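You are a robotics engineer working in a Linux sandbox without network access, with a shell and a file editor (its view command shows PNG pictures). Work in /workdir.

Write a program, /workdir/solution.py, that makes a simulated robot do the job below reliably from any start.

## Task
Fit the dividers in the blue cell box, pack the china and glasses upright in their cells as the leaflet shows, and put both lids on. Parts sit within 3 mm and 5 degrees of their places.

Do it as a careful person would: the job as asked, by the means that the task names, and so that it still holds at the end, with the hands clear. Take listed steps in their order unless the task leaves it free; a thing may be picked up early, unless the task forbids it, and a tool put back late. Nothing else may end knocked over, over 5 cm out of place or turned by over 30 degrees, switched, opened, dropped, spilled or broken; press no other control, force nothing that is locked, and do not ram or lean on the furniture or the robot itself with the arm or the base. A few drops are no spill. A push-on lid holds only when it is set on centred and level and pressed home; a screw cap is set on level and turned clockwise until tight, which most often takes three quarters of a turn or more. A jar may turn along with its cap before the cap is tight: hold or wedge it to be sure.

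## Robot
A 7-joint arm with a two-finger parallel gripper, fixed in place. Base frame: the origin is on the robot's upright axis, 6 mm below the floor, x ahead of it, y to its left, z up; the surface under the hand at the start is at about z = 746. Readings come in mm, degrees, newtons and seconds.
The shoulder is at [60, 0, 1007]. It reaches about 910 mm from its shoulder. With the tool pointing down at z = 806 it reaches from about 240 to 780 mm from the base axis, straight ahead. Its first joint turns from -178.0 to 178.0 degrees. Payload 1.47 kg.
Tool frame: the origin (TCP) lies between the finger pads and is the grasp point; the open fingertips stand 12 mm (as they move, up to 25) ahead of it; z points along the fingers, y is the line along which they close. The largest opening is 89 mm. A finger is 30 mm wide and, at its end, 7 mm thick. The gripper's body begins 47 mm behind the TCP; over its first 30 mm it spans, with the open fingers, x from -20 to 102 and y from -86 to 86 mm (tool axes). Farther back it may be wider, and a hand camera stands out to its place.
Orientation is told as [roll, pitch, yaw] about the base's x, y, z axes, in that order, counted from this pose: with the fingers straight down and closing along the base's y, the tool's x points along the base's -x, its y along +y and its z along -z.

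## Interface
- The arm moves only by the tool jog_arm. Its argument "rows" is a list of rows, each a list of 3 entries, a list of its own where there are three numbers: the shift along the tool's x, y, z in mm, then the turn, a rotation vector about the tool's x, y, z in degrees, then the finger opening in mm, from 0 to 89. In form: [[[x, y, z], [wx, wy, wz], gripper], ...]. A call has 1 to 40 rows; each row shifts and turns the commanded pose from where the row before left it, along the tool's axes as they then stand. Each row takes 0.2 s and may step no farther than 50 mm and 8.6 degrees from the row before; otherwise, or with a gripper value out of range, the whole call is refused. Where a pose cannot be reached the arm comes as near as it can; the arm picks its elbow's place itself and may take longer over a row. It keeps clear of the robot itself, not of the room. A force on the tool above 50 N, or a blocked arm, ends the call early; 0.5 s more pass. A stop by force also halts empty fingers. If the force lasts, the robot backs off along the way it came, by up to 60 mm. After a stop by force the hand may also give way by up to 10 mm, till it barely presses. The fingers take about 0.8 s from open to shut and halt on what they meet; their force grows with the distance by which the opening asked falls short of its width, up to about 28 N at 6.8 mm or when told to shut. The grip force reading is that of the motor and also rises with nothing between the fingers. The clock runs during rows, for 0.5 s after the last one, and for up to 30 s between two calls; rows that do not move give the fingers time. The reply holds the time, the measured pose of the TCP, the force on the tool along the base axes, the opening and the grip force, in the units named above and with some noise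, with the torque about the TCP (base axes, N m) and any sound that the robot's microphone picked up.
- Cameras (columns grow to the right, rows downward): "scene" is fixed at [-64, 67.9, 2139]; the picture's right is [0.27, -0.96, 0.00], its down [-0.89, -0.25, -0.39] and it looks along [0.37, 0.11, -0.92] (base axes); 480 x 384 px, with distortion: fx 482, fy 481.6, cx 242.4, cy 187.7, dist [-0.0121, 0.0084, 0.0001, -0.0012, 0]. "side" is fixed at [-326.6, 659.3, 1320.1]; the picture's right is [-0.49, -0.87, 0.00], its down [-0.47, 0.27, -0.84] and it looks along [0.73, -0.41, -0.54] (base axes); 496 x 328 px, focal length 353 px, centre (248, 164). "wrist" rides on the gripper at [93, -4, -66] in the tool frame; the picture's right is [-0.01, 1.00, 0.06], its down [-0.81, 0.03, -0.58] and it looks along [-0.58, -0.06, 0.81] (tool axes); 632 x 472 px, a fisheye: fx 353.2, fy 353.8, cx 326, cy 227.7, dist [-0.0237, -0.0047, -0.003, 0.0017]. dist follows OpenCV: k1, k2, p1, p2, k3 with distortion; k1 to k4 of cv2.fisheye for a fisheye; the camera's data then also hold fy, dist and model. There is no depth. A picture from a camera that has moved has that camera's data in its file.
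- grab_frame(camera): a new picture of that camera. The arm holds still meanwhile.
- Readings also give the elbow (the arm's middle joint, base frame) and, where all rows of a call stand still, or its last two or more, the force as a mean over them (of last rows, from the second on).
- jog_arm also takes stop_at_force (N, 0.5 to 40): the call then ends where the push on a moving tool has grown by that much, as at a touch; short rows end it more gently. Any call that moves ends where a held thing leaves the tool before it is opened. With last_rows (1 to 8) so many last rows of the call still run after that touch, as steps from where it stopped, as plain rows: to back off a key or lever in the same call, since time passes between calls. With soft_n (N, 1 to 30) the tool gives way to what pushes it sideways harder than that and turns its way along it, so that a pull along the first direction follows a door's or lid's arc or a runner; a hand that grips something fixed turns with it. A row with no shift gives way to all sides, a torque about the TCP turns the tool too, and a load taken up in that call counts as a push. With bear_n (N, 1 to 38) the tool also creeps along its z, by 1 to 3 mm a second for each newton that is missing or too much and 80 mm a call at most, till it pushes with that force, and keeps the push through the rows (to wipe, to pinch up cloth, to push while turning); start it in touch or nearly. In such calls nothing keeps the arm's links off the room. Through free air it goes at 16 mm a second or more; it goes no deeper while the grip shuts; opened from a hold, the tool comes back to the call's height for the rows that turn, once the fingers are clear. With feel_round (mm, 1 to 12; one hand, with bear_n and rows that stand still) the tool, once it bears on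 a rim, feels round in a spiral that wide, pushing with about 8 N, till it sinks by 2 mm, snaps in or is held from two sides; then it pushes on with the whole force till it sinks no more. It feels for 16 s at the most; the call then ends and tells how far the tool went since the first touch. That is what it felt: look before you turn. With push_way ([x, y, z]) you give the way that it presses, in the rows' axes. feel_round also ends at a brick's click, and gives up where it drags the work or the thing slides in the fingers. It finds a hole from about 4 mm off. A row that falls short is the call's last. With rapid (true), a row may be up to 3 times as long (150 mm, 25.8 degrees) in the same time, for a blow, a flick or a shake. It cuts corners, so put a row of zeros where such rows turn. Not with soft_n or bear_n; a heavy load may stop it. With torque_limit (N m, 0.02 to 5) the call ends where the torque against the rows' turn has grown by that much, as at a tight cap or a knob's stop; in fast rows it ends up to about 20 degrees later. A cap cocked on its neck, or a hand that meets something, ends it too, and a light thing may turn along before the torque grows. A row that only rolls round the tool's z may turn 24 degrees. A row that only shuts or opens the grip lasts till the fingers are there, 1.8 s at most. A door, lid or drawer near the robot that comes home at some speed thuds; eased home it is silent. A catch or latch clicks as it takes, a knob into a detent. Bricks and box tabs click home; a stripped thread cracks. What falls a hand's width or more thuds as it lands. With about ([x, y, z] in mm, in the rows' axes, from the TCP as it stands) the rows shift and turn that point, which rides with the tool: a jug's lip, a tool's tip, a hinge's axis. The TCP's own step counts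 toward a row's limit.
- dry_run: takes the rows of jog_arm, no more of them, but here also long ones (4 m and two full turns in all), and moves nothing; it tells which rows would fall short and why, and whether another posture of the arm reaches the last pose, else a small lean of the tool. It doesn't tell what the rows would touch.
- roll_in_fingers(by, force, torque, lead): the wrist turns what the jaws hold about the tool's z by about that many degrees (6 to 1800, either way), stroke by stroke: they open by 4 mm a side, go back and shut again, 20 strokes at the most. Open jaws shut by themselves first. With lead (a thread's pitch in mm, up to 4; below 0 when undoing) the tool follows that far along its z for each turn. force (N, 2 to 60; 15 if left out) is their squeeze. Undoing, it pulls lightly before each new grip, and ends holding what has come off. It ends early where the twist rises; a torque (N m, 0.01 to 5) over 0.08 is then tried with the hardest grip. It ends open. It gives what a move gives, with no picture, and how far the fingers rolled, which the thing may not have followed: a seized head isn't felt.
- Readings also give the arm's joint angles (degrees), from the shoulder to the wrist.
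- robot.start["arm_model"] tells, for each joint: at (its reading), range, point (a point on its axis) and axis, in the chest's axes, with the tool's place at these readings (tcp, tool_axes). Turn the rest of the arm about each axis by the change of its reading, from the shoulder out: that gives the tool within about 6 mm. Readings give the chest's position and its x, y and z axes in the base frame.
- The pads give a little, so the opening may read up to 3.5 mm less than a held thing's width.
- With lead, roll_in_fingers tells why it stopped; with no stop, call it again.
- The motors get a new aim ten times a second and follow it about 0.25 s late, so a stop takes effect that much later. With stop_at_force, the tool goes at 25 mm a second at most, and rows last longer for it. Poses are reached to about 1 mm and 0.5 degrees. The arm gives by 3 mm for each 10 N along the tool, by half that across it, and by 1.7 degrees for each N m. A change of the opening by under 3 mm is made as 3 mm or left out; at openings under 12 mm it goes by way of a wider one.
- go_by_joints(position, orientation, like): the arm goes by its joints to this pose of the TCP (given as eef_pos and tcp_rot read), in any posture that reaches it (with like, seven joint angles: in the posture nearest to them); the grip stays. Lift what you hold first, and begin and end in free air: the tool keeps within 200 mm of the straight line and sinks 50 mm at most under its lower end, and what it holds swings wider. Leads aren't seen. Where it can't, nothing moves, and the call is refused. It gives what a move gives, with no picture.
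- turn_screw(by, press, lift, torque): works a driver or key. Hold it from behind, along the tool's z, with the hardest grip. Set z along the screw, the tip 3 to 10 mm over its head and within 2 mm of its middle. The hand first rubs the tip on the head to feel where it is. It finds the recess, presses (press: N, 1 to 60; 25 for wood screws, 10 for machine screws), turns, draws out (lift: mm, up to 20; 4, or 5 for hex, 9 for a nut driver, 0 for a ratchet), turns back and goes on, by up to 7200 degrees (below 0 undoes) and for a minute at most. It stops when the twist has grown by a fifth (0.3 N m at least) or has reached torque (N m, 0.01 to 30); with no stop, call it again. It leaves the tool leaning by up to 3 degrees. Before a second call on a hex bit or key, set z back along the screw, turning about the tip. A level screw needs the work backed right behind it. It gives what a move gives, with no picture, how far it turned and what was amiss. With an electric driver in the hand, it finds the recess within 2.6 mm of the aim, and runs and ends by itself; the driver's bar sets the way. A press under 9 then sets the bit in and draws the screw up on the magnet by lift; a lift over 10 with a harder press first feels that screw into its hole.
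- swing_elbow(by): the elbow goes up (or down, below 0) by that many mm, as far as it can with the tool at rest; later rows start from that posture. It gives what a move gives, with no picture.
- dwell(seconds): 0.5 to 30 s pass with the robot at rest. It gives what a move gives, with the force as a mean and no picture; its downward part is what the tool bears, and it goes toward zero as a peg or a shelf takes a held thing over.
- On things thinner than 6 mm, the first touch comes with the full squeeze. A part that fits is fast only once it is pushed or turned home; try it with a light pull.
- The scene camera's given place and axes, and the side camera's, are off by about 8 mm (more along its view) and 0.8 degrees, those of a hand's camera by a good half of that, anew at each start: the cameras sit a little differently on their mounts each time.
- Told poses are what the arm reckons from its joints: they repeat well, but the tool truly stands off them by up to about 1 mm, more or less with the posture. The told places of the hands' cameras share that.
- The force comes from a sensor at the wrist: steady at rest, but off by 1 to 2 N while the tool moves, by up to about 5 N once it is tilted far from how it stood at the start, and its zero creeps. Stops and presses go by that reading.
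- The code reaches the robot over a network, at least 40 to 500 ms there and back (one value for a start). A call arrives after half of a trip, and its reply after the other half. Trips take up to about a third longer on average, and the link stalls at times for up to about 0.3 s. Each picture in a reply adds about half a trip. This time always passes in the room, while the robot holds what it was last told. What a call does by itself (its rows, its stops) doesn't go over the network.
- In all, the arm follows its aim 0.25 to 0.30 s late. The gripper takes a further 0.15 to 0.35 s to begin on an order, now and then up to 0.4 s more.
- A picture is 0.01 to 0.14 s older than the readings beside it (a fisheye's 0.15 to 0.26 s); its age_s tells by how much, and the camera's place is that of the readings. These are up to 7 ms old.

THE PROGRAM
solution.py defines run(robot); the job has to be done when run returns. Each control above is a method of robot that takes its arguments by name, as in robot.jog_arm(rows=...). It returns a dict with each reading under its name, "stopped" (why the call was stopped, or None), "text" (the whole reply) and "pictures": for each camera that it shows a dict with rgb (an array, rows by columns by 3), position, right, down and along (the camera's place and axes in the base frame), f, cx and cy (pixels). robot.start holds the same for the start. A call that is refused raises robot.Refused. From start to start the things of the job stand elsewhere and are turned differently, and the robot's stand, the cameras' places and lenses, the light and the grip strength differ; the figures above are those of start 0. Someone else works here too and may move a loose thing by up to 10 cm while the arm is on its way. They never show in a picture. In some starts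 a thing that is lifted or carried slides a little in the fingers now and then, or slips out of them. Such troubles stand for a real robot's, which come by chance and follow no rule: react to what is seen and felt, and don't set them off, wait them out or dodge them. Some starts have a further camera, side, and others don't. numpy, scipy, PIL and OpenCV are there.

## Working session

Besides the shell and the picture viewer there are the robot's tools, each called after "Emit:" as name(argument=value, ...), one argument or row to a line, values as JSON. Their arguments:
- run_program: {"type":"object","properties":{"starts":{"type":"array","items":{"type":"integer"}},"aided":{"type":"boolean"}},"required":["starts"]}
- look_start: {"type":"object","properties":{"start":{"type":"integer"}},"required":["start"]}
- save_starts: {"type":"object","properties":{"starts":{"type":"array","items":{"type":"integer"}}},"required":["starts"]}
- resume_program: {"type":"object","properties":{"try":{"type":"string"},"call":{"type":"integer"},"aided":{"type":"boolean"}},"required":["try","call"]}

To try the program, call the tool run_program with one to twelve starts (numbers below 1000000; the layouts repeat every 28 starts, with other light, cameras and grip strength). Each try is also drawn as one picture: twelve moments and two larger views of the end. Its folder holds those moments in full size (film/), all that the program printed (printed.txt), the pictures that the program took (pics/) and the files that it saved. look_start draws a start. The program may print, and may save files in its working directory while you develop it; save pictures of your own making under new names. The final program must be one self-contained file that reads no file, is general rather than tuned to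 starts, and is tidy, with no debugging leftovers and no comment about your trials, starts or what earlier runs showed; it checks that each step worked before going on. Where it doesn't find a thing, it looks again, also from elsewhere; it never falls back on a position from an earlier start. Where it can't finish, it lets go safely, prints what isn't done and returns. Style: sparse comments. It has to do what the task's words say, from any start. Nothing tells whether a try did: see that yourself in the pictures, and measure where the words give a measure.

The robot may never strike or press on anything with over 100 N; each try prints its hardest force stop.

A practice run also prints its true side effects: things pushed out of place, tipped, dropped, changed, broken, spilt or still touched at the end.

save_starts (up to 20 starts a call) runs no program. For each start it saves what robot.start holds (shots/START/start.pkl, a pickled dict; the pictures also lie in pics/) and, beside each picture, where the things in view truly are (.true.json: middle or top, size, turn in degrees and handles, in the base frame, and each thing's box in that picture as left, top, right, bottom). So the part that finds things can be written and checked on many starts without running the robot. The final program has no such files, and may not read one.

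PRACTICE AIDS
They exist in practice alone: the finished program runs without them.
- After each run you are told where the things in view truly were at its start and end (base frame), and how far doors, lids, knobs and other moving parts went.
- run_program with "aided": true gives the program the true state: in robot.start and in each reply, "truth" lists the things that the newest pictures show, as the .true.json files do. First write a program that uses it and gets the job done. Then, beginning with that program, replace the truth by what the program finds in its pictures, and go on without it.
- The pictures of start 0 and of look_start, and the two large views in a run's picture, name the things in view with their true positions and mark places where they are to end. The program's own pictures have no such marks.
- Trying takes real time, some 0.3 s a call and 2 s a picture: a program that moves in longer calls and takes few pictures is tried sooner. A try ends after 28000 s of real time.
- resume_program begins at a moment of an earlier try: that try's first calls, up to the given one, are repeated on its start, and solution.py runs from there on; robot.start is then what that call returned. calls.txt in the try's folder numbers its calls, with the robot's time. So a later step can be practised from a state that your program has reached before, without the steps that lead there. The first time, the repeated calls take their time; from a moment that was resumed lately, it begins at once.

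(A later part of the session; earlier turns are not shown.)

```bash
cd /workdir && cat parts/30_find.py parts/50_arm.py
```

```text
# ---------------------------------------------------------------- finding things

class Plan:
    """A level grid onto which pictures are laid."""

    def __init__(self, centre, half, cell, yaw=0.0):
        self.cell, self.frame = cell, Pose(np.array(centre, float), yawed(yaw))
        self.half = np.ceil(np.broadcast_to(half, 2) / cell)
        x, y = np.meshgrid(*[np.arange(-n, n + 1) * cell for n in self.half])
        self.points = self.frame(np.dstack([x, y, 0 * x]))

    def cells(self, points):
        return self.frame.local(points)[..., :2] / self.cell + self.half

    def place(self, cells):
        flat = (np.asarray(cells, float) - self.half) * self.cell
        return self.frame(np.concatenate([flat, 0 * flat[..., :1]], -1))

    def inside(self, points, margin=0.0):
        """The cells that lie at least margin within the points' hull; a margin below 0 widens it."""
        mask = np.zeros(self.points.shape[:2], np.uint8)
        if len(points):
            cv2.fillConvexPoly(mask, cv2.convexHull(self.cells(points).round().astype(np.int32)), 1)
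        depth = cv2.distanceTransform(mask, cv2.DIST_L2, 5) - cv2.distanceTransform(1 - mask, cv2.DIST_L2, 5)
        return depth > margin / self.cell

    def lay(self, view, image, lift=0.0):
        pixels = view.project(self.points + UP * lift)
        return sample(image, pixels), cv2.erode((sample(view.clear, pixels) > 0.99).astype(np.uint8), None) > 0


def edge_field(tones, blur, level):
    """Edges as complex numbers: size up to 1, angle twice that of the edge's normal."""
    tones = cv2.GaussianBlur(tones, (0, 0), blur)
    light = cv2.GaussianBlur(tones[..., 0], (0, 0), 3) + 25
    slope = cv2.Sobel(tones, cv2.CV_32F, 1, 0) + 1j * cv2.Sobel(tones, cv2.CV_32F, 0, 1)
    field = np.sum(slope ** 2, -1) / (8 * light) ** 2
    return field / (np.abs(field) + level ** 2)


def peaks(score, spacing, count):
    rows, columns = np.nonzero((score == ndimage.maximum_filter(score, spacing)) & (score > 0))
    order = np.argsort(-score[rows, columns])[:count]
    return list(zip(rows[order], columns[order]))


def warmth(rgb):
    return np.log((rgb[..., 0] + 10) / (rgb[..., 2] + 10))


def otsu(values):
    level, _ = cv2.threshold(np.clip(values * 128 + 64, 0, 255).astype(np.uint8), 0, 1, cv2.THRESH_OTSU)
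    return (level - 64) / 128


def mosaic(plan, views):
    """Each place as the steepest views of it show it."""
    total, weights = 0.0, 1e-9
    for view in views:
        colour, clear = plan.lay(view, view.rgb)
        weight = clear * unit(view.pose.p - plan.points)[..., 2] ** 12
        total, weights = total + colour * weight[..., None], weights + weight
    return (total / weights[..., None]).astype(np.float32), weights > 1e-3


def table_span(view, shoulder):
    """The first and last bearing from the shoulder at which the scene camera shows the wooden top."""
    azimuths = np.arange(-160, 161, 2.0)
    points = [[at_height(shoulder + r * heading(a), ROUGH_TABLE) for a in azimuths] for r in range(400, 900, 20)]
    warm = warmth(cv2.GaussianBlur(view.rgb, (0, 0), 1))
    wooden = azimuths[np.sum(sample(warm, view.project(points)) > otsu(warm), 0) >= 3]
    return wooden.min(), wooden.max()


def largest_outline(mask, opening):
    mask = cv2.morphologyEx(mask.astype(np.uint8), cv2.MORPH_OPEN, np.ones((opening, opening)))
    outlines, _ = cv2.findContours(mask, cv2.RETR_EXTERNAL, cv2.CHAIN_APPROX_SIMPLE)
    return max(outlines, key=cv2.contourArea, default=None)


def table_and_leaflet(plan, views, known, shoulder):
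    """The corners of the table top, and points on the leaflet, which leans back from its foot."""
    picture, seen = mosaic(plan, [view.without(known) for view in views])
    warm = warmth(cv2.blur(picture, (3, 3)))
    wood = seen & (warm > otsu(warm[seen]))
    corners = cv2.boxPoints(cv2.minAreaRect(largest_outline(wood, 7)))
    sheet = largest_outline(plan.inside(plan.place(corners), 30) & seen & ~wood, 11)
    if sheet is None:
        return plan.place(corners), np.zeros((0, 3))
    outline = plan.place(cv2.approxPolyDP(cv2.convexHull(sheet), 3, True)[:, 0])
    back = heading(bearing(outline.mean(0) - shoulder))
    sides = [(a, b) for a, b in zip(outline, np.roll(outline, 1, 0)) if ((a + b) / 2 - outline.mean(0)) @ back < 0]
    a, b = max(sides, key=lambda side: abs(np.cross(side[1] - side[0], back)[2]))
    slope = np.cross(UP, unit(b - a))
    slope = UP + 0.55 * slope * np.sign(slope @ back)
    foot = line(a - 15 * unit(b - a), b + 15 * unit(b - a), UP, step=12).points
    return plan.place(corners), np.concatenate([foot + slope * z for z in range(0, 280, 12)])


def edges_at(plan, views, lift):
    """The edges on which the views agree when they are laid out at that height."""
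    total, weights = 0.0, 0.05
    for view in views:
        tones, clear = plan.lay(view, view.tones, lift)
        weight = ndimage.binary_erosion(clear, iterations=2) * unit(view.pose.p - plan.points)[..., 2] ** 4
        total, weights = total + edge_field(tones, 0.6, 0.012 * plan.cell) * weight, weights + weight
    return total / weights


def rectangles(plan, views, half, lift, allowed):
    """Likely poses and scales of a level rectangle that stands lift over the plan, best first."""
    field = ndimage.gaussian_filter(edges_at(plan, views, lift), 1.2)
    best = np.zeros(field.shape)
    chosen = np.zeros(field.shape + (2,))
    n = int(1.15 * np.hypot(*half) / plan.cell) + 1
    for yaw in range(0, 180, 4):
        across = (field * np.exp(-2j * np.radians(yaw))).real.astype(np.float32)
        for scale in (0.96, 1.04, 1.12):
            score = []
            for a, b, out in rim_sides(half, 0, 6):
                kernel = np.zeros((2 * n + 1, 2 * n + 1), np.float32)
                ends = (np.array([a, b]) @ yawed(yaw).T * scale / plan.cell + n)[:, :2].round().astype(int)
                cv2.line(kernel, *ends.tolist(), 1.0)
                score.append(cv2.filter2D(across, -1, kernel / kernel.sum()) * (1 if out[0] else -1))
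            score = np.mean(score, 0) + np.min(score, 0)
            chosen[score > best] = yaw, scale
            best = np.maximum(best, score)
    return [(Pose(plan.points[at], plan.frame.R @ yawed(chosen[at][0])), chosen[at][1])
            for at in peaks(best * allowed, 9, 4)]


def roundness(field, radius):
    n = int(radius) + 3
    offset = np.arange(-n, n + 1) + 1j * np.arange(-n, n + 1)[:, None]
    band = np.exp(-0.5 * ((np.abs(offset) - radius) / 0.8) ** 2)
    kernel = band / band.sum() * np.exp(2j * np.angle(offset))
    return cv2.filter2D(field.real, -1, kernel.real) + cv2.filter2D(field.imag, -1, kernel.imag)


def tint_at(views, points):
    """Red against green and green against blue, as logarithms, or None where no view shows the points."""
    colours = np.concatenate([sample(view.rgb, view.project(points[view.sees(points)])) for view in views])
    return np.median(-np.diff(np.log(colours + 12)), 0) if len(colours) > 3 else None


def likeness(shape, views, pose, scale, white):
    """How well the colour at that pose suits the shape, from 0 to 1."""
    slanted = [view for view in views if unit(pose.local(view.pose.p))[2] < 0.96]
    ring = np.array([heading(angle) * 12 + UP * shape.belly for angle in range(0, 360, 15)])
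    tint = tint_at(slanted or views, pose(ring * scale))
    if tint is None:
        return 0.0
    excess = tint - white - np.clip(tint - white, *zip(shape.red, shape.yellow))
    return float(np.exp(-(norm(excess) / 0.08) ** 2))


def find_pieces(plan, views, shapes, scale, white, allowed):
    """Upright pieces of the shapes listed (a shape once for each piece), as (shape, pose, score), best first."""
    fields = {z: edges_at(plan, views, z * scale) for z in {z for shape in shapes for _, z in shape.circles}}
    guesses = []
    for shape in set(shapes):
        score = np.mean([roundness(fields[z], r * scale / plan.cell) for r, z in shape.circles], 0)
        tried = 0
        for at in peaks(score * allowed, 9, 40):
            pose = Pose(plan.points[at], np.eye(3))
            near = sorted((view for view in views if view.sees(pose(UP * shape.belly))),
                          key=lambda view: apart(view.pose.p, pose.p))[:4]
            if tried < shapes.count(shape) + 4 and near and likeness(shape, near, pose, scale, white) > 0.3:
                found = fit(near, shape, pose, scale, [5, 5, 0, 0, 0, 0], (5, 3, 2))
                guesses.append((shape, found.pose, found.quality * likeness(shape, near, found.pose, scale, white)))
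                tried += 1
    chosen = []
    for shape, pose, score in sorted(guesses, key=lambda guess: -guess[2]):
        if all(apart(pose.p, other.p) > 35 for _, other, _ in chosen):
            chosen.append((shape, pose, score))
    return chosen


def ridges(plan, views, lift, length, allowed, count):
    """Poses of thin, bright, level lines that stand lift over the plan, best first."""
    laid = [plan.lay(view, view.tones, lift) for view in views]
    light = np.log(np.min([np.where(clear, tones[..., 0], 255) for tones, clear in laid], 0) + 12)
    size = light.shape[::-1]
    best, chosen = np.zeros(light.shape), np.zeros(light.shape)
    for yaw in np.arange(0, 180, 1.5):
        level = cv2.getRotationMatrix2D(tuple(plan.half), yaw, 1)
        rows = cv2.blur(cv2.warpAffine(light, level, size, borderMode=cv2.BORDER_REPLICATE), (7, 1))
        ridge = np.clip(rows - np.maximum(np.roll(rows, 4, 0), np.roll(rows, -4, 0)), -0.05, 0.25)
        score = cv2.warpAffine(cv2.blur(ridge, (int(length / plan.cell), 3)), level, size, flags=cv2.WARP_INVERSE_MAP)
        chosen[score > best] = yaw
        best = np.maximum(best, score)
    poses = []
    for at in peaks(best * allowed, 7, 300):
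        if len(poses) < count and not any(in_line(pose, plan.points[at], 6) for pose in poses):
            poses.append(Pose(plan.points[at], plan.frame.R @ yawed(chosen[at])))
    return poses


def in_line(pose, point, margin):
    x, y, _ = np.abs(pose.local(point))
    return x < 130 and y < margin


def slide_to_ends(views, shape, pose, scale, span):
    """Shifts a divider lengthwise to where its ends show best; gives that pose and how well they show."""
    shifts = np.arange(-span, span + 0.1, 0.75)[:, None] * pose.R[:, 0]
    total, count = 0.0, 8
    for view in views:
        edges = shape.ends(pose.local(view.pose.p) / scale)
        points = pose(edges.points * scale) + shifts[:, None]
        pixels = view.project(points)
        along = unit(view.project(points + edges.along @ pose.R.T) - pixels)
        change = [norm(sample(view.tones, pixels + way) - sample(view.tones, pixels - way))
                  for way in (along[..., ::-1] * [1, -1], along)]
        step = (change[0] - change[1]) / (sample(view.tones, pixels)[..., 0] + 25)
        clear = sample(view.clear, pixels) > 0.99
        total, count = total + np.sum(clear * np.tanh(np.maximum(step, 0) / 0.12), 1), count + clear.sum(1)
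    best = np.argmax(total / count)
    return pose.shifted(shifts[best]), float((total / count)[best])


def find_dividers(plan, views, scale, allowed):
    """Upright dividers, in the rack or on the table, as (shape, pose, score), best first."""
    guesses = []
    for foot in (0, RACK_FLOOR * scale):
        for pose in ridges(plan, views, foot + Divider.height * scale, 150 * scale, allowed, 9):
            pose = fit(views, SHORT, pose.shifted(UP * foot), scale, [0, 2, 1, 0, 0, 1], (3, 2, 2)).pose
            for shape in (LONG, SHORT):
                slid, ends = slide_to_ends(views, shape, pose, scale, 45)
                found = fit(views, shape, slid, scale, [2, 2, 1, 0, 0, 1], (2, 2))
                guesses.append((shape, found.pose, found.quality * ends))
    chosen = []
    for shape, pose, score in sorted(guesses, key=lambda guess: -guess[2]):
        if not any(in_line(other, pose.p, 12) for _, other, _ in chosen):
            chosen.append((shape, pose, score))
    return chosen


# ---------------------------------------------------------------- the arm

class Trouble(Exception):
    pass


class Kinematics:
    def __init__(self, start):
        model, chest = start["arm_model"], np.array(start["chest position"], float)
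        self.zero = np.array(model["at"], float)
        self.limits = np.array(model["range"], float)
        self.points = np.array(model["point"], float) + chest
        self.axes = unit(np.array(model["axis"], float))
        self.tool = Pose(np.array(model["tcp"], float) + chest, np.array(model["tool_axes"], float).T)
        self.shoulder = self.points[0]

    def forward(self, joints):
        turns = Rotation.from_rotvec(self.axes * (joints - self.zero)[:, None], degrees=True).as_matrix()
        R, p, points, axes = np.eye(3), np.zeros(3), [], []
        for point, axis, step in zip(self.points, self.axes, turns):
            points.append(R @ point + p)
            axes.append(R @ axis)
            p, R = p + R @ (point - step @ point), R @ step
        return Pose(p, R) @ self.tool, np.array(points), np.array(axes)

    def solve(self, pose, bend=36.0):
        """Joints for the pose with the elbow up and still bent, or None."""
        azimuth = bearing(pose.p - self.shoulder)
        joints = np.array([azimuth, 15, 0, 95, 0, 60, wrap(azimuth - bearing(pose.R[:, 1]) - 90)])
        free = [0, 1, 3, 4, 5, 6]
        for _ in range(25):
            tool, points, axes = self.forward(joints)
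            error = np.r_[pose.p - tool.p, 300 * np.radians(turn_of(pose.R @ tool.R.T))]
            if norm(error) < 0.5:
                joints[6] = wrap(joints[6])
                inside = np.all((joints > self.limits[:, 0] + 8) & (joints < self.limits[:, 1] - 8))
                return joints if inside and bend < joints[3] < 165 else None
            jacobian = np.c_[np.cross(axes, tool.p - points), 300 * axes].T[:, free]
            step = np.degrees(np.linalg.solve(jacobian.T @ jacobian + 50 * np.eye(6), jacobian.T @ error))
            joints[free] += step * min(1.0, 25 / np.abs(step).max())
        return None


class Arm:
    def __init__(self, robot):
        self.robot = robot
        self.kinematics = Kinematics(robot.start)
        self.shoulder = self.kinematics.shoulder
        self.mount = np.zeros(6)
        self.opening = 89.0
        self._read(robot.start)
        self.aim = self.pose
        self.camera = self.pose.inverse() @ View(robot.start["pictures"]["wrist"]).told

    def _read(self, reply):
        self.pose = Pose(np.array(reply["eef_pos"], float),
                         Rotation.from_euler("xyz", reply["tcp_rot"], degrees=True).as_matrix() @ HAND_DOWN)
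        self.gap = float(reply["finger_gap"])
        self.force = np.array(reply.get("mean force", reply["force"]), float)
        self.joints = np.array(reply["joint angles"], float)
        self.stopped = reply["stopped"]
        self.reply = reply

    def reaches(self, *poses):
        return all(25 < self.polar(pose)[3] < 335 and self.kinematics.solve(pose) is not None for pose in poses)

    def look(self):
        picture = self.robot.grab_frame(camera="wrist")["pictures"]["wrist"]
        return View(picture, self.mount, self.pose, self.gap)

    def move(self, *poses, opening=None, step=40.0, spin=8.0, rest=0, **options):
        """Straight moves through the poses; False if the robot stopped short."""
        if opening is not None:
            self.opening = float(np.clip(opening, 0, 89))
        rows, here = [], self.aim
        for pose in poses:
            shift, swing = pose.p - here.p, turn_of(here.R.T @ pose.R)
            n = max(1, int(np.ceil(max(norm(shift) / step, norm(swing) / spin))))
            rows += [[(shift / n @ here.R @ turn(swing * k / n)).tolist(), (swing / n).tolist(), self.opening]
                     for k in range(n)]
            here = pose
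        rows += [[[0, 0, 0], [0, 0, 0], self.opening]] * rest
        for first in range(0, len(rows), 40):
            self._read(self.robot.jog_arm(rows=rows[first:first + 40], **options))
            if self.stopped:
                break
        error = np.r_[here.local(self.pose.p), turn_of(here.R.T @ self.pose.R)]
        arrived = not self.stopped and norm(error[:3]) < 6 and norm(error[3:]) < 2
        self.aim = here.nudged(error / 2) if arrived else self.pose
        return arrived

    def fingers(self, opening):
        self.move(opening=opening, rest=3)

    def polar(self, pose):
        azimuth, yaw = bearing(pose.p - self.shoulder), hand_yaw(pose)
        return np.r_[apart(pose.p, self.shoulder), azimuth, pose.p[2], (yaw - azimuth) % 360,
                     turn_of(yawed(-yaw) @ pose.R @ HAND_DOWN)]

    def swing(self, start, end):
        """Poses from start to end round the shoulder, the wrist turning the way that its stops allow."""
        a, b = self.polar(start), self.polar(end)
        change = b - a
        way = norm([change[0], np.radians(change[1]) * max(a[0], b[0]), change[2]])
        count = int(max(way / 39, (abs(change[1] + change[3]) + norm(change[4:])) / 7.9)) + 1
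        return [Pose(at_height(self.shoulder + radius * heading(azimuth), z),
                     yawed(azimuth + twist) @ turn(lean) @ HAND_DOWN)
                for radius, azimuth, z, twist, *lean in np.linspace(a, b, count + 1)[1:]]

    def unfold(self, pose):
        """Goes to the pose by the joints, ending with the elbow up."""
        angles = Rotation.from_matrix(pose.R @ HAND_DOWN).as_euler("xyz", degrees=True)
        self._read(self.robot.go_by_joints(position=pose.p.tolist(), orientation=angles.tolist(),
                                           like=self.kinematics.solve(pose).tolist()))
        self.aim = self.pose

    def eye_on(self, target, twist, pitch, distance):
        """The hand's pose that has the target in the free middle of the picture."""
        R = hand_axes(bearing(target - self.shoulder) + twist, pitch)
        return Pose(target - R @ (self.camera.p + turn([0, -23, 0]) @ UP * distance), R)

    def vantage(self, eye, target):
        """A pose within reach that has the camera at eye, or nearer the shoulder, and the target in view."""
        present = self.polar(self.aim)[3]
        for inward in range(0, 400, 40):
            at = eye - inward * heading(bearing(eye - self.shoulder))
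            options = []
            for twist, pitch in itertools.product(range(50, 311, 20), range(-20, 61, 10)):
                R = hand_axes(bearing(at - self.shoulder) + twist, pitch)
                x, y, z = unit(target - at) @ R
                off = np.hypot((np.degrees(np.arctan2(-x, z)) - 23) / 10, np.degrees(np.arcsin(y)) / 25)
                if off < 1:
                    options.append((off + abs(twist - present) / 200, Pose(at - R @ self.camera.p, R)))
            for _, pose in sorted(options, key=lambda option: option[0]):
                if self.reaches(pose):
                    return pose
        raise Trouble("no place to look from")
```

```bash
cd /workdir && cat parts/60_job.py dbg_tail.py dbg_run.py mk.sh build.sh dv.py show.py
```

```text
# ---------------------------------------------------------------- the job

def seat(column, row, yaw=0.0, z=Box.floor):
    return Pose(np.array([column * PITCH, row * PITCH, z]), yawed(yaw))


COLUMNS = (-1.5, -0.5, 0.5, 1.5)
STEPS = ([(LONG, seat(0, row)) for row in (0.5, -0.5)]
         + [(SHORT, seat(column, 0, 90)) for column in (0, -1, 1)]
         + [(GLASS, seat(column, 1)) for column in COLUMNS]
         + [(EGG_CUP, seat(column, 0)) for column in COLUMNS]
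         + [(shape, seat(column, -1)) for shape, column in zip((SALT, PEPPER, VASE, POT), COLUMNS)]
         + [(POT_LID, seat(COLUMNS[-1], -1, z=Box.floor + POT.height - 5.5)), (LID, seat(0, 0, z=Box.shoulder))])


@dataclass(eq=False)
class Thing:
    shape: object
    pose: Pose
    packed: bool = False


class Bench:
    """What is known of the table and the things on it, and the means to look at them."""

    def __init__(self, robot):
        self.robot, self.arm = robot, Arm(robot)
        self.level, self.scale = ROUGH_TABLE, 1.0
        self.things, self.fixtures = [], np.zeros((0, 3))
        self.box = self.held = self.grip = self.white = self.corners = self.leaflet = None

    def cloud(self, thing):
        pose = self.arm.pose @ self.grip if thing is self.held else thing.pose
        return pose(hull_of(thing.shape) * self.scale)

    def neighbours(self, thing, point):
        clouds = [self.fixtures] + [self.cloud(other) for other in self.things if other is not thing]
        clouds = [cloud[norm(cloud[:, :2] - point[:2]) < 240] for cloud in clouds]
        return [cloud for cloud in clouds if len(cloud)]

    def crowding(self, hand, gap, clouds):
        """Grows as the hand comes near to the table or the clouds; infinite where it would touch."""
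        blocks = hand_blocks(gap)
        rooms = np.array([lowest(hand, gap) - self.level] + [distance_to(blocks, hand.local(cloud)) for cloud in clouds])
        return np.inf if rooms.min() < 1.5 else np.sum(np.maximum(12 - rooms, 0) ** 2) / 2

    def raised(self, hand, grip=None, shape=None):
        """The hand's pose lifted till it, and what it holds, pass over everything on the table."""
        hang = 30.0 if shape is None else hand.p[2] - (hand @ grip)(hull_of(shape) * self.scale)[:, 2].min()
        return Pose(at_height(hand.p, max(hand.p[2], self.level + LID.bar_top * self.scale + 18 + hang)), hand.R)

    def travel(self, goal, opening=None):
        arm, load = self.arm, (self.grip, self.held.shape) if self.held else ()
        start, end = self.raised(arm.aim, *load), self.raised(goal, *load)
        for radius in (900, 620, 540, 460):
            inner = [pose.shifted(heading(bearing(pose.p - arm.shoulder)) * min(0, radius - apart(pose.p, arm.shoulder)))
                     for pose in (start, end)]
            path = arm.swing(*inner)
            if all(self.passes(pose) for pose in path) and arm.reaches(*path[::2]):
                break
        if start.p[2] > arm.aim.p[2] + 1:
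            arm.move(start)
        arm.move(inner[0], *path, end, opening=opening)
        if not self.held and abs(arm.joints[2]) > 30 and arm.reaches(end):
            arm.unfold(end)
        return arm.move(goal, rest=1)

    def passes(self, hand):
        if self.held:
            half = np.array([*self.held.shape.half, 0]) * self.scale
            if distance_to([(-half, half + UP * 90)], (hand @ self.grip).local(self.fixtures)) < 20:
                return False
        return distance_to(hand_blocks(89), hand.local(self.fixtures[norm(self.fixtures - hand.p) < 300])) > 20

    def look_from(self, pose):
        self.travel(pose, None if self.held else 89)
        return self.arm.look()

    def survey(self):
        arm = self.arm
        first, last = table_span(View(self.robot.start["pictures"]["scene"]), arm.shoulder)
        poses = [arm.eye_on(at_height(arm.shoulder + 570 * heading(azimuth), self.level), 270, 21, 430)
                 for azimuth in np.linspace(last - 12, first + 12, 7)]
        arm.move(Pose(at_height(arm.pose.p, self.level + 350), arm.pose.R))
        arm.unfold(poses[0])
        views = [self.look_from(pose) for pose in poses]
        self.azimuth = (first + last) / 2
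        self.find_box(views)
        self.calibrate(views)
        self.find_lid(views)
        self.map_table(views)
        self.find_china(views)
        self.read_label()
        self.find_rack(views)

    def whole_plan(self, cell):
        return Plan(at_height(self.arm.shoulder + 650 * heading(self.azimuth), self.level), (480, 850), cell, self.azimuth)

    def find_box(self, views):
        plan = self.whole_plan(4)
        picture, seen = mosaic(plan, views)
        warm = warmth(picture)
        fits = [fit(nearest(views, pose.p, 3), Box(), pose, scale, [20, 20, 15, 0, 0, 5], (10, 8, 6, 4, 3, 2), 0.06)
                for pose, scale in rectangles(plan, views, (110, 83), 48, seen & (warm > np.percentile(warm[seen], 10)))]
        best = max(fits, key=lambda found: found.quality)
        self.box, self.scale = Thing(Box(), best.pose), best.scale
        self.things.append(self.box)

    def calibrate(self, views):
        """Views all round the box give its pose and size, the table's height and the camera's true seat."""
        arm, box = self.arm, self.box
        poses = [arm.eye_on(box.pose(UP * 40), *way) for way in
                 ((295, -10, 290), (250, 35, 290), (180, 0, 330), (180, 20, 250), (110, 35, 290), (65, -10, 290))]
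        close = [self.look_from(pose) for pose in poses if arm.reaches(pose)]
        found = fit(close + nearest(views, box.pose.p, 3), box.shape, box.pose, self.scale, [10, 10, 10, 0, 0, 3],
                    (10, 7, 5, 3, 2, 2, 2), 0.05, arm.mount)
        box.pose, self.scale, self.level, arm.mount = found.pose, found.scale, found.pose.p[2], found.mount
        views += close
        for view in views:
            view.remount(arm.mount)
            view.mask_gripper()
        self.white = tint_at(close, box.pose(block_points((-60, -40, 4), (60, 40, 4), 20)))
        note("box", box.pose.p, box.pose.yaw, self.scale, arm.mount, found.quality)

    def find_lid(self, views):
        plan = self.whole_plan(4)
        picture, seen = mosaic(plan, views)
        warm = cv2.blur(warmth(picture), (31, 31))
        blue = seen & (warm < np.percentile(warm[seen], 2))
        fits = [fit(nearest(views, pose.p, 3), LID, pose, self.scale, [20, 20, 0, 0, 0, 5], (12, 8, 6, 4, 3, 2))
                for pose, _ in rectangles(plan, views, LID.half, LID.height * self.scale, blue)]
        best = max(fits, key=lambda found: found.quality)
        pose = best.pose if best.pose.local(self.arm.shoulder)[1] < 0 else best.pose.nudged([0, 0, 0, 0, 0, 180])
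        self.things.append(Thing(LID, pose))
        note("lid", pose.p, pose.yaw, best.quality)

    def map_table(self, views):
        known = [self.cloud(thing) for thing in self.things]
        self.corners, self.leaflet = table_and_leaflet(self.whole_plan(4), views, known, self.arm.shoulder)
        sides = sorted(zip(self.corners, np.roll(self.corners, 1, 0)), key=lambda side: apart(sum(side) / 2, self.arm.shoulder))
        walls = [line(a, b, UP, step=25).points + 40 * unit((a + b) / 2 - self.corners.mean(0)) + UP * z
                 for a, b in sides[1:] for z in range(50, 400, 40)]
        self.fixtures = np.concatenate([self.leaflet] + walls)

    def open_table(self, plan):
        allowed = plan.inside(self.corners, -15) & ~plan.inside(self.leaflet, -5)
        for thing in self.things:
            if thing is not self.held and not thing.packed:
                allowed &= ~plan.inside(self.cloud(thing), -5)
        return allowed

    def find_china(self, views):
        plan = self.whole_plan(2)
        missing = [shape for shape, _ in STEPS if isinstance(shape, Turned)]
        for shape, pose, score in find_pieces(plan, views, missing, self.scale, self.white, self.open_table(plan)):
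            if shape in missing and score > 0.35:
                missing.remove(shape)
                self.things.append(Thing(shape, pose))
        note("missing", [shape.name for shape in missing])

    def read_label(self):
        """Turns the box's frame so that the labelled side is its front."""
        box = self.box
        if box.pose.local(self.arm.shoulder)[1] > 0:
            box.pose = box.pose.nudged([0, 0, 0, 0, 0, 180])
        for sideways in (0, 0, 90, 90, -90, -90):
            view = self.look_from(self.arm.vantage(box.pose([sideways, -240, 290]), box.pose([0, -60, 20])))
            view = view.without(self.cloud(thing) for thing in self.things if thing is not box)
            wall = block_points((-100, -Box.half[1], 7), (100, -Box.half[1], 19), 3)
            points = box.pose(wall * self.scale)
            light, seen = sample(view.rgb, view.project(points))[:, 0], view.sees(points)
            middle, ends = light[seen & (abs(wall[:, 0]) < 45)], light[seen & (abs(wall[:, 0]) > 55)]
            note("label", len(middle), len(ends), np.median(middle), np.median(ends))
            if min(len(middle), len(ends)) > 20 and np.median(middle) > 1.5 * np.median(ends) + 5:
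                return
            box.pose = box.pose.nudged([0, 0, 0, 0, 0, 180])
        raise Trouble("the box's label was not found")

    def find_rack(self, views):
        plan = self.whole_plan(2)
        stripes = ndimage.gaussian_filter(edges_at(plan, views, 45 * self.scale) * self.open_table(plan), 20)
        at = peaks(np.abs(stripes), 25, 1)[0]
        self.find_dividers(plan.points[at], plan.frame.yaw + np.degrees(np.angle(stripes[at])) / 2)

    def find_dividers(self, centre, across):
        self.things = [thing for thing in self.things if thing.packed or not isinstance(thing.shape, Divider)]
        views = [self.look_from(self.arm.vantage(centre + UP * 290 + heading(across) * offset, centre + UP * 30))
                 for offset in (-130, 0, 130)]
        plan = Plan(centre, 220, 1)
        missing = [shape for shape, _ in STEPS if isinstance(shape, Divider)][sum(thing.packed for thing in self.things):]
        for shape, pose, score in find_dividers(plan, views, self.scale, self.open_table(plan)):
            note("divider", shape.name, pose.p, pose.yaw, score)
            if shape in missing and score > 0.2:
                missing.remove(shape)
                self.things.append(Thing(shape, pose))


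def nearest(views, point, count):
    return sorted(views, key=lambda view: apart(view.pose.p, point))[:count]


@functools.lru_cache(maxsize=None)
def hull_of(shape):
    return shape.hull()



import pickle
def note(*a):
    def f(x):
        if isinstance(x,(float,np.floating)): return f'{x:.2f}'
        if isinstance(x,np.ndarray): return '['+' '.join(f'{v:.1f}' for v in x.ravel())+']'
        return str(x)
    with open('log.txt','a') as o: o.write(f'#{_n[0]} '+' '.join(map(f,a))+'\n')
_n=[0]
def _look(self):
    p=dict(self.robot.grab_frame(camera='wrist')['pictures']['wrist']); _n[0]+=1
    p.update(eef=self.reply['eef_pos'],rot=self.reply['tcp_rot'],gap=self.gap,q=self.joints,mount=self.mount)
    b=_bench[0]
    p['state']=dict(scale=b.scale,level=b.level,white=b.white,things=[(t.shape.name,t.pose.p,t.pose.R,t.packed,t is b.held) for t in b.things],grip=b.grip and (b.grip.p,b.grip.R),corners=b.corners,leaflet=b.leaflet)
    pickle.dump(p,open(f'k{_n[0]:03d}.pkl','wb'))
    return View(p,self.mount,self.pose,self.gap)
Arm.look=_look
_bench=[None]; _init=Bench.__init__
def _binit(self,robot): _bench[0]=self; _init(self,robot)
Bench.__init__=_binit
_rd=Arm._read
def _read(self,reply):
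    _rd(self,reply)
    if reply is not self.robot.start: _n[0]+=1
    with open('moves.txt','a') as o: o.write(f"#{_n[0]} t={reply['t']} {reply['eef_pos']} {reply['tcp_rot']} F={self.force.round(1).tolist()} T={reply['wrist_torque']} gap={self.gap} gf={reply['grip_force']} q={self.joints.round().tolist()} {reply['stopped'] or ''} {[l for l in reply['text'].splitlines() if 'sound' in l or 'heard' in l or 'short' in l] or ''}\n")
Arm._read=_read
_run=run
def run(robot):
    pickle.dump(robot.start, open('start.pkl', 'wb'))
    _run(robot)
#!/bin/bash
cd /workdir; ./build.sh; cat lib.py dbg_tail.py dbg_run.py > solution.py; python3 -c "import solution"
#!/bin/bash
cd /workdir; cat parts/*.py > ${1:-lib.py}
import sys,pickle,glob,json,time; sys.path.insert(0,'/workdir')
from lib import *
from mont import mont
np.set_printoptions(precision=2,suppress=True,linewidth=200)
def ld(f): return pickle.load(open(f,'rb'))
def up(a,k): return cv2.resize(a,None,fx=k,fy=k,interpolation=cv2.INTER_CUBIC)
def rot_of(rpy): return Rotation.from_euler('xyz',rpy,degrees=True).as_matrix()@HAND_DOWN
def view(f,mount=None,gap=89):
    p=ld(f); v=View(p,mount,Pose(np.array(p['eef']),rot_of(p['rot'])),p.get('gap',gap)); v.name=f.split('/')[-1]; return v
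def bgr(v): return np.ascontiguousarray(v.rgb[...,::-1]).astype(np.uint8)
def dots(im,uv,k,col=(0,255,0),r=1):
    for u in np.asarray(uv).reshape(-1,2): cv2.circle(im,(int(round((u[0]+.5)*k-.5)),int(round((u[1]+.5)*k-.5))),r,col,-1)
def ortho(v,pose,xr,yr,res):
    X,Y=np.meshgrid(np.arange(xr[0],xr[1],res),np.arange(yr[1],yr[0],-res))
    uv=v.project(pose(np.stack([X,Y,0*X],-1))).astype(np.float32)
    return cv2.remap(bgr(v),uv,None,cv2.INTER_CUBIC)
def grid(im,xr,yr,res,st=10):
    o=im.copy()
    for x in range(int(np.ceil(xr[0]/st))*st,int(xr[1]),st):
        c=int(round((x-xr[0])/res)); cv2.line(o,(c,0),(c,im.shape[0]),(255,255,0),1)
    for y in range(int(np.ceil(yr[0]/st))*st,int(yr[1]),st):
        c=int(round((yr[1]-y)/res)); cv2.line(o,(0,c),(im.shape[1],c),(255,255,0),1)
    o=cv2.addWeighted(o,.35,im,.65,0)
    for x in range(int(np.ceil(xr[0]/st))*st,int(xr[1]),st): cv2.putText(o,str(x),(int((x-xr[0])/res)+1,12),0,.4,(0,0,255),1)
    for y in range(int(np.ceil(yr[0]/st))*st,int(yr[1]),st): cv2.putText(o,str(y),(1,int((yr[1]-y)/res)-2),0,.4,(0,0,255),1)
    return o
def rays(v,uv):
    n=(np.asarray(uv,float)-v.centre)/v.focal; r=norm(n)+1e-12; t=r.copy(); k=v.dist
    for _ in range(8):
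        t2=t*t; t=r/(1+t2*(k[0]+t2*(k[1]+t2*(k[2]+t2*k[3]))))
    return np.concatenate([n*(np.sin(t)/r)[...,None],np.cos(t)[...,None]],-1)@v.pose.R.T
import os
from tr import truth
SH=np.array([60.,0,1007])
def load(s,run=None):
    r=run or sorted(glob.glob(f'runs/*_start{s}/c1.pkl'))[-1][:-7]
    V=[view(f) for f in sorted(glob.glob(r+'/s[0-9].pkl'))]; C=[view(f) for f in sorted(glob.glob(r+'/[cf][0-9].pkl'))]
    if not os.path.exists(r+'/cal.pkl'):
        p,R,sc=ld(r+'/box.pkl')
        f=fit(C+sorted(V,key=lambda v:apart(v.pose.p,p))[:3],Box(),Pose(p,R),sc,[10,10,10,0,0,3],(10,7,5,3,2,2,2),0.05,np.zeros(6))
        pickle.dump((f.pose.p,f.pose.R,f.scale,f.mount,f.quality),open(r+'/cal.pkl','wb'))
    p,R,sc,m,q=ld(r+'/cal.pkl')
    for v in V+C: v.remount(m); v.mask_gripper()
    B=Pose(p,R)
    if B.local(SH)[1]>0: B=Pose(B.p,B.R@yawed(180))
    return V,C,Fit(B,sc,m,q,1)
class Plot:
    def __init__(s,xr,yr,w=600,h=600,st=0.5):
        s.xr,s.yr,s.w,s.h=xr,yr,w,h; s.im=np.full((h,w,3),255,np.uint8)
        for x in np.arange(np.ceil(xr[0]/st)*st,xr[1],st): cv2.line(s.im,s.xy(x,yr[0]),s.xy(x,yr[1]),(220,)*3); cv2.putText(s.im,f'{x:g}',(s.xy(x,0)[0],h-3),0,.4,(0,0,0))
        for y in np.arange(np.ceil(yr[0]/st)*st,yr[1],st): cv2.line(s.im,s.xy(xr[0],y),s.xy(xr[1],y),(220,)*3); cv2.putText(s.im,f'{y:g}',(0,s.xy(0,y)[1]),0,.4,(0,0,0))
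    def xy(s,x,y): return int((x-s.xr[0])/(s.xr[1]-s.xr[0])*s.w),int((s.yr[1]-y)/(s.yr[1]-s.yr[0])*s.h)
    def plot(s,x,y,m='.',color=(200,0,200)):
        if m=='.': cv2.circle(s.im,s.xy(x,y),2,color,-1)
        else: cv2.drawMarker(s.im,s.xy(x,y),color,cv2.MARKER_TILTED_CROSS if m=='x' else cv2.MARKER_SQUARE,7)
SHAPES={s.name:s for s in (Box(),LID,LONG,SHORT,GLASS,EGG_CUP,SALT,PEPPER,VASE,POT,POT_LID)}
def kview(run,n):
    f=f'{run}/k{int(n):03d}.pkl'; p=ld(f); v=view(f,p['mount']); v.state=p['state']; return v
def overlay(v,k=1):
    im=up(bgr(v),k); st=v.state
    for name,p,R,packed,held in st['things']:
        P=v.hand@Pose(*st['grip']) if held else Pose(p,R)
        if norm(P.p-v.pose.p)>520: continue
        e=SHAPES[name].edges(P.local(v.pose.p)/st['scale'])
        dots(im,v.project(P(e.points*st['scale'])),k,(0,0,255) if held else (0,255,0),0 if k<1.5 else 1)
    if st['leaflet'] is not None: dots(im,v.project(st['leaflet']),k,(255,0,255),0)
    cv2.putText(im,v.name[1:4],(5,im.shape[0]-8),0,.7,(0,255,255),2)
    return im
import lib
lib.note=print
class FakeRobot:
    def __init__(s,run): s.start=ld(run+'/start.pkl')
def bench(run,n):
    b=(lib.Packer if hasattr(lib,'Packer') else Bench)(FakeRobot(run)); v=kview(run,n); st=v.state
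    b.scale,b.level,b.white,b.corners,b.leaflet=[st[k] for k in ('scale','level','white','corners','leaflet')]
    for name,p,R,packed,held in st['things']:
        b.things.append(Thing(SHAPES[name],Pose(p,R),packed))
        if held: b.held=b.things[-1]; b.grip=Pose(*st['grip'])
    b.box=b.things[0]; b.arm.mount=ld(f'{run}/k{int(n):03d}.pkl')['mount']; b.arm.pose=b.arm.aim=v.hand; b.arm.gap=v.gap
    first,last=table_span(View(b.robot.start['pictures']['scene']),SH); b.azimuth=(first+last)/2
    return b
def ks(run): return [int(f[-7:-4]) for f in sorted(glob.glob(run+'/k*.pkl'))]
def kviews(run,ns,mount): return [view(f'{run}/k{n:03d}.pkl',mount) for n in ns]
from dv import *
# show.py run cols scale n n n ...  (suffix r = raw)
run=glob.glob('runs/'+sys.argv[1]+'*')[0] if not os.path.isdir('runs/'+sys.argv[1]) else 'runs/'+sys.argv[1]; k=float(sys.argv[3])
ns=sys.argv[4:]
if len(ns)==1 and ':' in ns[0]:
    a,b=map(int,ns[0].split(':')); ns=[f[-7:-4] for f in sorted(glob.glob(run+'/k*.pkl')) if a<=int(f[-7:-4])<=b]
mont([up(bgr(kview(run,n[:-1])),k) if n[-1]=='r' else overlay(kview(run,n),k) for n in ns],int(sys.argv[2]),'v/m1.png')
```

```bash
cd /workdir && sed -n 100,260p runs/011_start0/log.txt | cut -c1-170
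```

```text
#223 box [-0.1 -0.1 -0.0] -0.04 0.85 0.62
#225 hold [-0.2 -0.0 0.2] [0.1 0.2 0.0] 0.65 0.76 36.00 [0.1 0.0 -0.8]
#225 box [0.0 0.1 -0.1] 0.04 0.82 0.68
#227 lowered [0.1 -0.8 0.6] [-0.1 0.0 0.4] True
#232 box [-0.2 0.1 -0.1] 0.04 0.79 0.68
#232 placed [-0.6 0.4 0.4] 0.39
#232 grip glass 0.00 [375.4 80.9 826.0 180.0 0.0 0.0 -0.0]
#235 sight glass [119.5 370.6 745.9] [0.0 0.4 0.3] 0.00 0.63 1.00
#239 closed 34.70 35.16 [-0.9 -0.8 80.9] [0.3 -0.4 -0.0] [0.1 -0.0 -0.1]
#240 hold [-1.0 -0.2 2.0] [-0.1 -0.7 -0.0] 0.63 0.69 34.70 [0.1 -0.0 -0.1]
#242 hold [0.8 -0.1 -1.4] [-0.1 0.1 -0.0] 0.63 0.69 34.70 [0.1 0.0 -0.9]
#246 hold [-0.3 0.1 0.4] [-0.2 0.2 0.0] 0.60 0.70 34.70 [0.0 -0.1 -0.8]
#246 box [0.5 -0.0 -0.0] -0.11 0.84 0.71
#248 hold [0.6 0.1 -1.5] [-1.0 0.7 0.0] 0.61 0.72 34.70 [0.4 0.1 -0.8]
#248 box [-0.2 0.2 0.1] 0.05 0.87 0.45
#250 lowered [0.5 -0.0 0.4] [0.5 0.0 0.1] True
#255 box [0.3 1.2 1.0] 0.08 0.82 0.42
#255 placed [-1.3 1.3 0.7] 0.60
#255 grip egg cup 0.00 [695.7 69.3 817.1 180.0 0.0 0.0 0.0]
#258 sight egg cup [305.7 649.6 745.3] [1.2 0.5 -0.2] 0.00 0.80 1.00
#262 closed 40.00 40.36 [-0.9 0.2 71.8] [-0.1 -0.0 -0.1] [0.2 -0.1 -0.3]
#263 hold [0.8 -0.2 -0.7] [0.0 1.1 0.0] 0.66 0.74 40.00 [0.2 -0.1 -0.3]
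#265 hold [-1.5 -0.5 1.3] [-0.1 0.6 -0.0] 0.66 0.73 40.00 [-0.3 -0.1 -0.8]
#268 hold [-0.5 0.2 -0.9] [0.1 0.3 0.0] 0.62 0.73 40.00 [0.1 -0.1 -0.9]
#268 box [-0.2 -1.6 -1.0] 0.16 0.80 0.71
#270 hold [0.5 0.0 0.1] [-0.4 -0.4 -0.0] 0.59 0.73 40.00 [0.2 0.0 -0.7]
#270 box [-0.1 0.1 0.3] -0.02 0.83 0.56
#272 lowered [1.0 1.1 0.3] [-0.2 0.0 0.4] True
#277 box [0.3 -0.1 -0.5] 0.00 0.81 0.71
#277 placed [-0.6 1.1 -0.1] 0.66
#277 grip egg cup 0.00 [346.2 26.8 817.1 180.0 0.0 0.0 0.0]
#280 sight egg cup [368.3 156.3 745.4] [0.6 -0.3 -0.1] 0.00 0.74 1.00
#284 closed 39.20 40.36 [0.2 -0.3 72.0] [0.4 0.1 0.1] [0.2 0.0 -0.1]
#285 hold [0.9 0.2 -0.6] [-0.0 1.0 0.0] 0.61 0.73 39.20 [0.2 0.0 -0.1]
#287 hold [-1.2 -0.7 0.2] [0.2 0.5 -0.0] 0.65 0.72 39.20 [0.4 0.2 -1.0]
#290 hold [-0.2 0.6 0.3] [0.0 0.3 0.0] 0.62 0.71 39.20 [0.1 0.0 -0.5]
#290 box [-0.2 0.2 0.1] -0.11 0.83 0.44
#292 hold [0.3 -0.1 0.0] [0.1 -0.1 -0.0] 0.60 0.71 39.20 [0.0 -0.2 -0.4]
#292 box [0.0 0.4 0.0] -0.07 0.90 0.38
#294 lowered [0.5 -0.6 0.8] [0.0 -0.2 0.1] True
#299 box [-0.3 -0.1 -0.1] -0.02 0.88 0.42
#299 placed [-0.7 0.0 0.1] 0.68
#299 grip egg cup 0.00 [464.2 69.6 817.1 180.0 0.0 0.0 0.0]
#302 sight egg cup [221.6 434.2 745.3] [0.9 0.2 -0.3] 0.00 0.83 1.00
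#306 closed 37.60 40.36 [-0.1 0.1 71.2] [-0.2 -0.1 -0.0] [0.2 -0.1 0.1]
#307 hold [0.5 -0.2 -0.6] [-0.0 1.1 -0.0] 0.66 0.68 37.60 [0.2 -0.1 0.1]
#309 hold [-1.1 0.3 0.3] [0.0 0.4 -0.0] 0.67 0.67 37.60 [-0.1 -0.2 -0.7]
#312 hold [-0.3 -0.2 -0.3] [0.1 0.6 -0.0] 0.64 0.67 37.60 [0.3 0.0 -0.8]
#312 box [0.3 0.9 -0.5] 0.10 0.80 0.65
#314 hold [1.2 -0.1 0.2] [-0.4 -0.8 -0.0] 0.63 0.67 37.60 [0.1 0.1 -0.8]
#314 box [0.4 0.1 0.4] 0.01 0.82 0.58
#316 lowered [-0.4 -0.1 0.4] [0.0 -0.1 0.5] True
#321 box [-1.2 0.0 1.0] -0.05 0.71 0.70
#321 placed [-1.2 0.6 -0.3] 0.67
#321 grip egg cup 0.00 [557.1 67.4 817.1 180.0 0.0 0.0 0.0]
#324 sight egg cup [274.4 513.3 745.4] [0.8 0.4 -0.2] 0.00 0.84 1.00
#328 closed 0.00 40.36 [-0.1 -0.5 71.0] [-0.1 -0.2 0.1] [0.1 -0.1 -0.2]
#329 hold [0.2 1.9 -0.5] [-2.0 0.4 0.0] 0.03 0.67 0.00 [0.1 -0.1 -0.2]
#331 hold [0.3 0.0 0.6] [0.0 1.0 0.0] 0.04 0.64 0.00 [-0.1 -0.3 -0.2]
#334 hold [-0.9 -0.8 -1.3] [-0.5 1.5 -0.0] 0.16 0.65 0.00 [0.0 0.1 -0.1]
#334 box [0.8 -1.3 -0.7] -0.02 0.88 0.37
#336 hold [-2.1 0.6 -0.2] [0.5 1.2 -0.0] 0.13 0.67 0.00 [0.6 0.0 0.3]
#336 box [0.3 -0.2 -0.4] 0.04 0.93 0.34
#338 lowered [-0.1 -0.2 -5.6] [0.4 -0.2 -0.2] False
#343 box [0.8 2.2 -0.7] -0.79 0.61 0.40
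#343 placed [-1.1 -0.4 0.2] 0.23
#343 grip salt shaker 0.00 [523.1 89.5 819.4 180.0 0.0 0.0 -0.0]
#346 sight salt shaker [65.2 522.1 746.0] [1.0 0.4 0.5] 0.00 0.72 1.00
#350 closed 29.50 29.55 [0.6 0.4 73.8] [-0.3 0.0 0.1] [0.3 -0.1 0.1]
#351 hold [1.6 -0.2 -5.3] [-0.1 2.9 0.0] 0.66 0.69 29.50 [0.3 -0.1 0.1]
#353 hold [-0.8 -0.1 1.6] [0.2 -0.9 0.0] 0.72 0.68 29.50 [0.1 -0.1 -1.0]
#356 hold [0.9 0.2 -3.2] [0.2 2.8 -0.0] 0.55 0.70 29.50 [0.4 -0.2 -0.7]
#356 box [-0.9 0.3 1.0] 0.14 0.74 0.48
#358 hold [0.7 0.9 -0.2] [0.8 -0.6 0.0] 0.65 0.70 29.50 [0.1 -0.1 -0.7]
#358 box [-0.1 -0.1 0.7] -0.27 0.66 0.41
#360 lowered [0.0 0.2 37.0] [0.1 -0.2 0.1] True
#365 box [0.2 0.2 -0.0] 0.11 0.66 0.42
#365 placed [0.7 1.7 0.1] 0.16
#365 grip pepper shaker 0.00 [475.1 51.4 819.4 180.0 0.0 0.0 0.0]
#368 sight pepper shaker [355.8 370.2 746.3] [1.3 0.4 0.7] 0.00 0.64 1.00
#372 closed 29.50 29.55 [0.3 -0.5 73.4] [0.1 0.1 -0.0] [0.1 -0.1 -0.1]
#373 hold [0.7 0.2 -3.1] [-0.4 1.7 0.0] 0.64 0.67 29.50 [0.1 -0.1 -0.1]
#375 hold [-0.2 -0.2 -0.0] [-0.2 0.3 -0.0] 0.64 0.67 29.50 [0.1 0.0 -1.2]
#378 hold [1.6 0.9 -4.3] [0.7 2.8 -0.0] 0.61 0.70 29.50 [-0.1 -0.1 -0.7]
#378 box [-0.0 -0.3 -0.5] -0.05 0.71 0.48
#380 hold [0.1 0.6 -0.3] [0.4 0.8 0.0] 0.61 0.71 29.50 [0.0 -0.5 -0.7]
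#380 box [0.1 -0.7 -0.0] 0.02 0.66 0.40
#382 lowered [-0.2 0.3 37.8] [0.1 -0.2 0.3] True
#387 box [-0.4 0.3 -0.3] -0.04 0.63 0.42
#387 placed [0.7 0.5 1.0] 0.62
#387 grip vase 0.00 [319.6 52.4 827.6 180.0 0.0 0.0 0.0]
#390 sight vase [255.1 253.3 745.4] [-0.0 0.2 -0.2] 0.00 0.62 1.00
#394 closed 24.50 23.97 [0.8 -0.8 82.4] [0.3 0.2 0.2] [0.1 -0.2 -0.2]
#395 hold [0.7 -0.0 1.0] [0.1 -1.3 0.0] 0.70 0.72 24.50 [0.1 -0.2 -0.2]
#397 hold [-1.0 -0.5 0.9] [-0.1 -0.1 -0.0] 0.68 0.69 24.50 [0.1 0.2 -0.8]
#400 hold [-0.8 0.1 -0.7] [-0.3 1.3 0.0] 0.69 0.72 24.50 [0.0 -0.2 -0.9]
#400 box [-0.3 -1.5 -0.6] 0.80 0.46 0.54
#402 hold [-0.8 -0.0 0.4] [0.4 -0.2 0.0] 0.74 0.70 24.50 [0.0 -0.2 -0.8]
#402 box [-0.3 -1.3 -0.8] 0.35 0.45 0.47
#404 lowered [0.5 1.0 3.4] [-0.5 0.1 0.5] True
#409 box [0.1 -0.1 -0.4] -0.06 0.46 0.45
#409 placed [2.3 0.8 0.2] 0.49
#409 grip pot 0.00 [402.1 64.6 816.1 180.0 0.0 0.0 -0.0]
#412 sight pot [232.2 362.9 744.6] [0.4 -0.0 -1.0] 0.00 0.75 1.00
#416 closed 40.30 39.96 [-0.8 0.3 69.8] [0.1 -0.1 -0.1] [0.2 -0.1 -0.1]
#417 hold [0.7 -0.7 0.1] [-0.4 -0.2 0.0] 0.83 0.72 40.30 [0.2 -0.1 -0.1]
#419 hold [-0.5 0.4 0.1] [0.0 -0.3 -0.0] 0.80 0.71 40.30 [0.1 -0.2 -0.9]
#422 hold [-0.4 -0.7 -0.6] [0.0 0.2 0.0] 0.82 0.71 40.30 [0.1 -0.1 -0.6]
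#422 box [1.2 -1.3 0.4] -0.93 0.78 0.44
#424 hold [-0.3 0.2 1.1] [0.4 -0.1 0.0] 0.81 0.71 40.30 [0.1 -0.1 -0.6]
#424 box [0.2 0.4 0.6] -0.09 0.81 0.36
#426 lowered [0.1 0.2 1.4] [-0.3 0.0 0.2] True
#431 box [-0.1 -0.2 0.3] 0.01 0.85 0.52
#431 placed [0.2 -0.4 0.2] 0.84
#431 grip pot lid 0.00 [442.0 4.4 784.2 180.0 0.0 0.0 0.0]
#434 sight pot lid [500.2 33.9 745.1] [0.6 -0.1 -0.5] 0.00 0.81 1.00
#438 closed 14.40 13.99 [0.4 -0.5 39.2] [-0.1 0.2 -0.2] [0.0 -0.1 -0.0]
#439 hold [2.5 -0.0 -3.1] [-0.1 1.4 -0.0] 0.69 0.54 14.40 [0.0 -0.1 -0.0]
#441 hold [-1.1 0.3 1.6] [-0.7 -1.1 0.0] 0.78 0.59 14.40 [0.0 -0.2 -0.3]
#444 hold [0.8 -0.3 -1.2] [-0.3 0.7 0.0] 0.86 0.55 14.40 [0.0 0.0 0.3]
#444 box [-0.7 -0.9 0.2] -0.01 0.70 0.46
#446 hold [-0.5 -0.4 -0.2] [-0.8 -0.1 -0.0] 0.77 0.56 14.40 [-0.1 0.4 -0.4]
#446 box [-0.3 -0.0 -0.0] 0.06 0.81 0.29
#448 lowered [-0.5 0.2 -2.7] [0.0 -0.2 0.2] True
#453 box [0.1 0.1 0.0] -0.07 0.83 0.46
#453 placed [-0.3 -0.5 -0.3] 0.61
#453 grip box lid 32.00 [778.6 8.6 836.6 137.8 -0.0 32.0 0.0]
#456 sight box lid [835.8 112.9 745.6] [0.7 -0.1 0.0] -0.44 0.53 0.63
#460 closed 15.10 15.98 [-43.2 0.5 80.1] [49.9 -0.5 -172.8] [-0.4 -0.0 0.0]
#461 hold [-1.3 0.5 2.3] [-0.0 -0.1 0.1] 0.84 0.56 15.10 [-0.4 -0.0 0.0]
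#463 hold [-0.6 0.4 2.1] [-0.0 -0.3 0.2] 0.84 0.57 15.10 [-0.5 0.2 -1.4]
#466 hold [-1.2 0.4 2.5] [0.0 -0.2 0.2] 0.83 0.56 15.10 [0.0 0.0 -1.6]
#466 box [0.0 0.0 0.0] 0.00 0.00 0.00
#468 hold [-1.8 -4.2 0.9] [0.0 -1.1 2.2] 0.61 0.60 15.70 [-2.9 -3.3 2.5]
#468 box [0.0 0.0 0.0] 0.00 0.00 0.00
#470 lowered [0.0 0.5 20.2] [-1.8 -0.9 0.9] True
#475 box [0.0 -0.1 -0.0] -0.03 0.00 0.36
```

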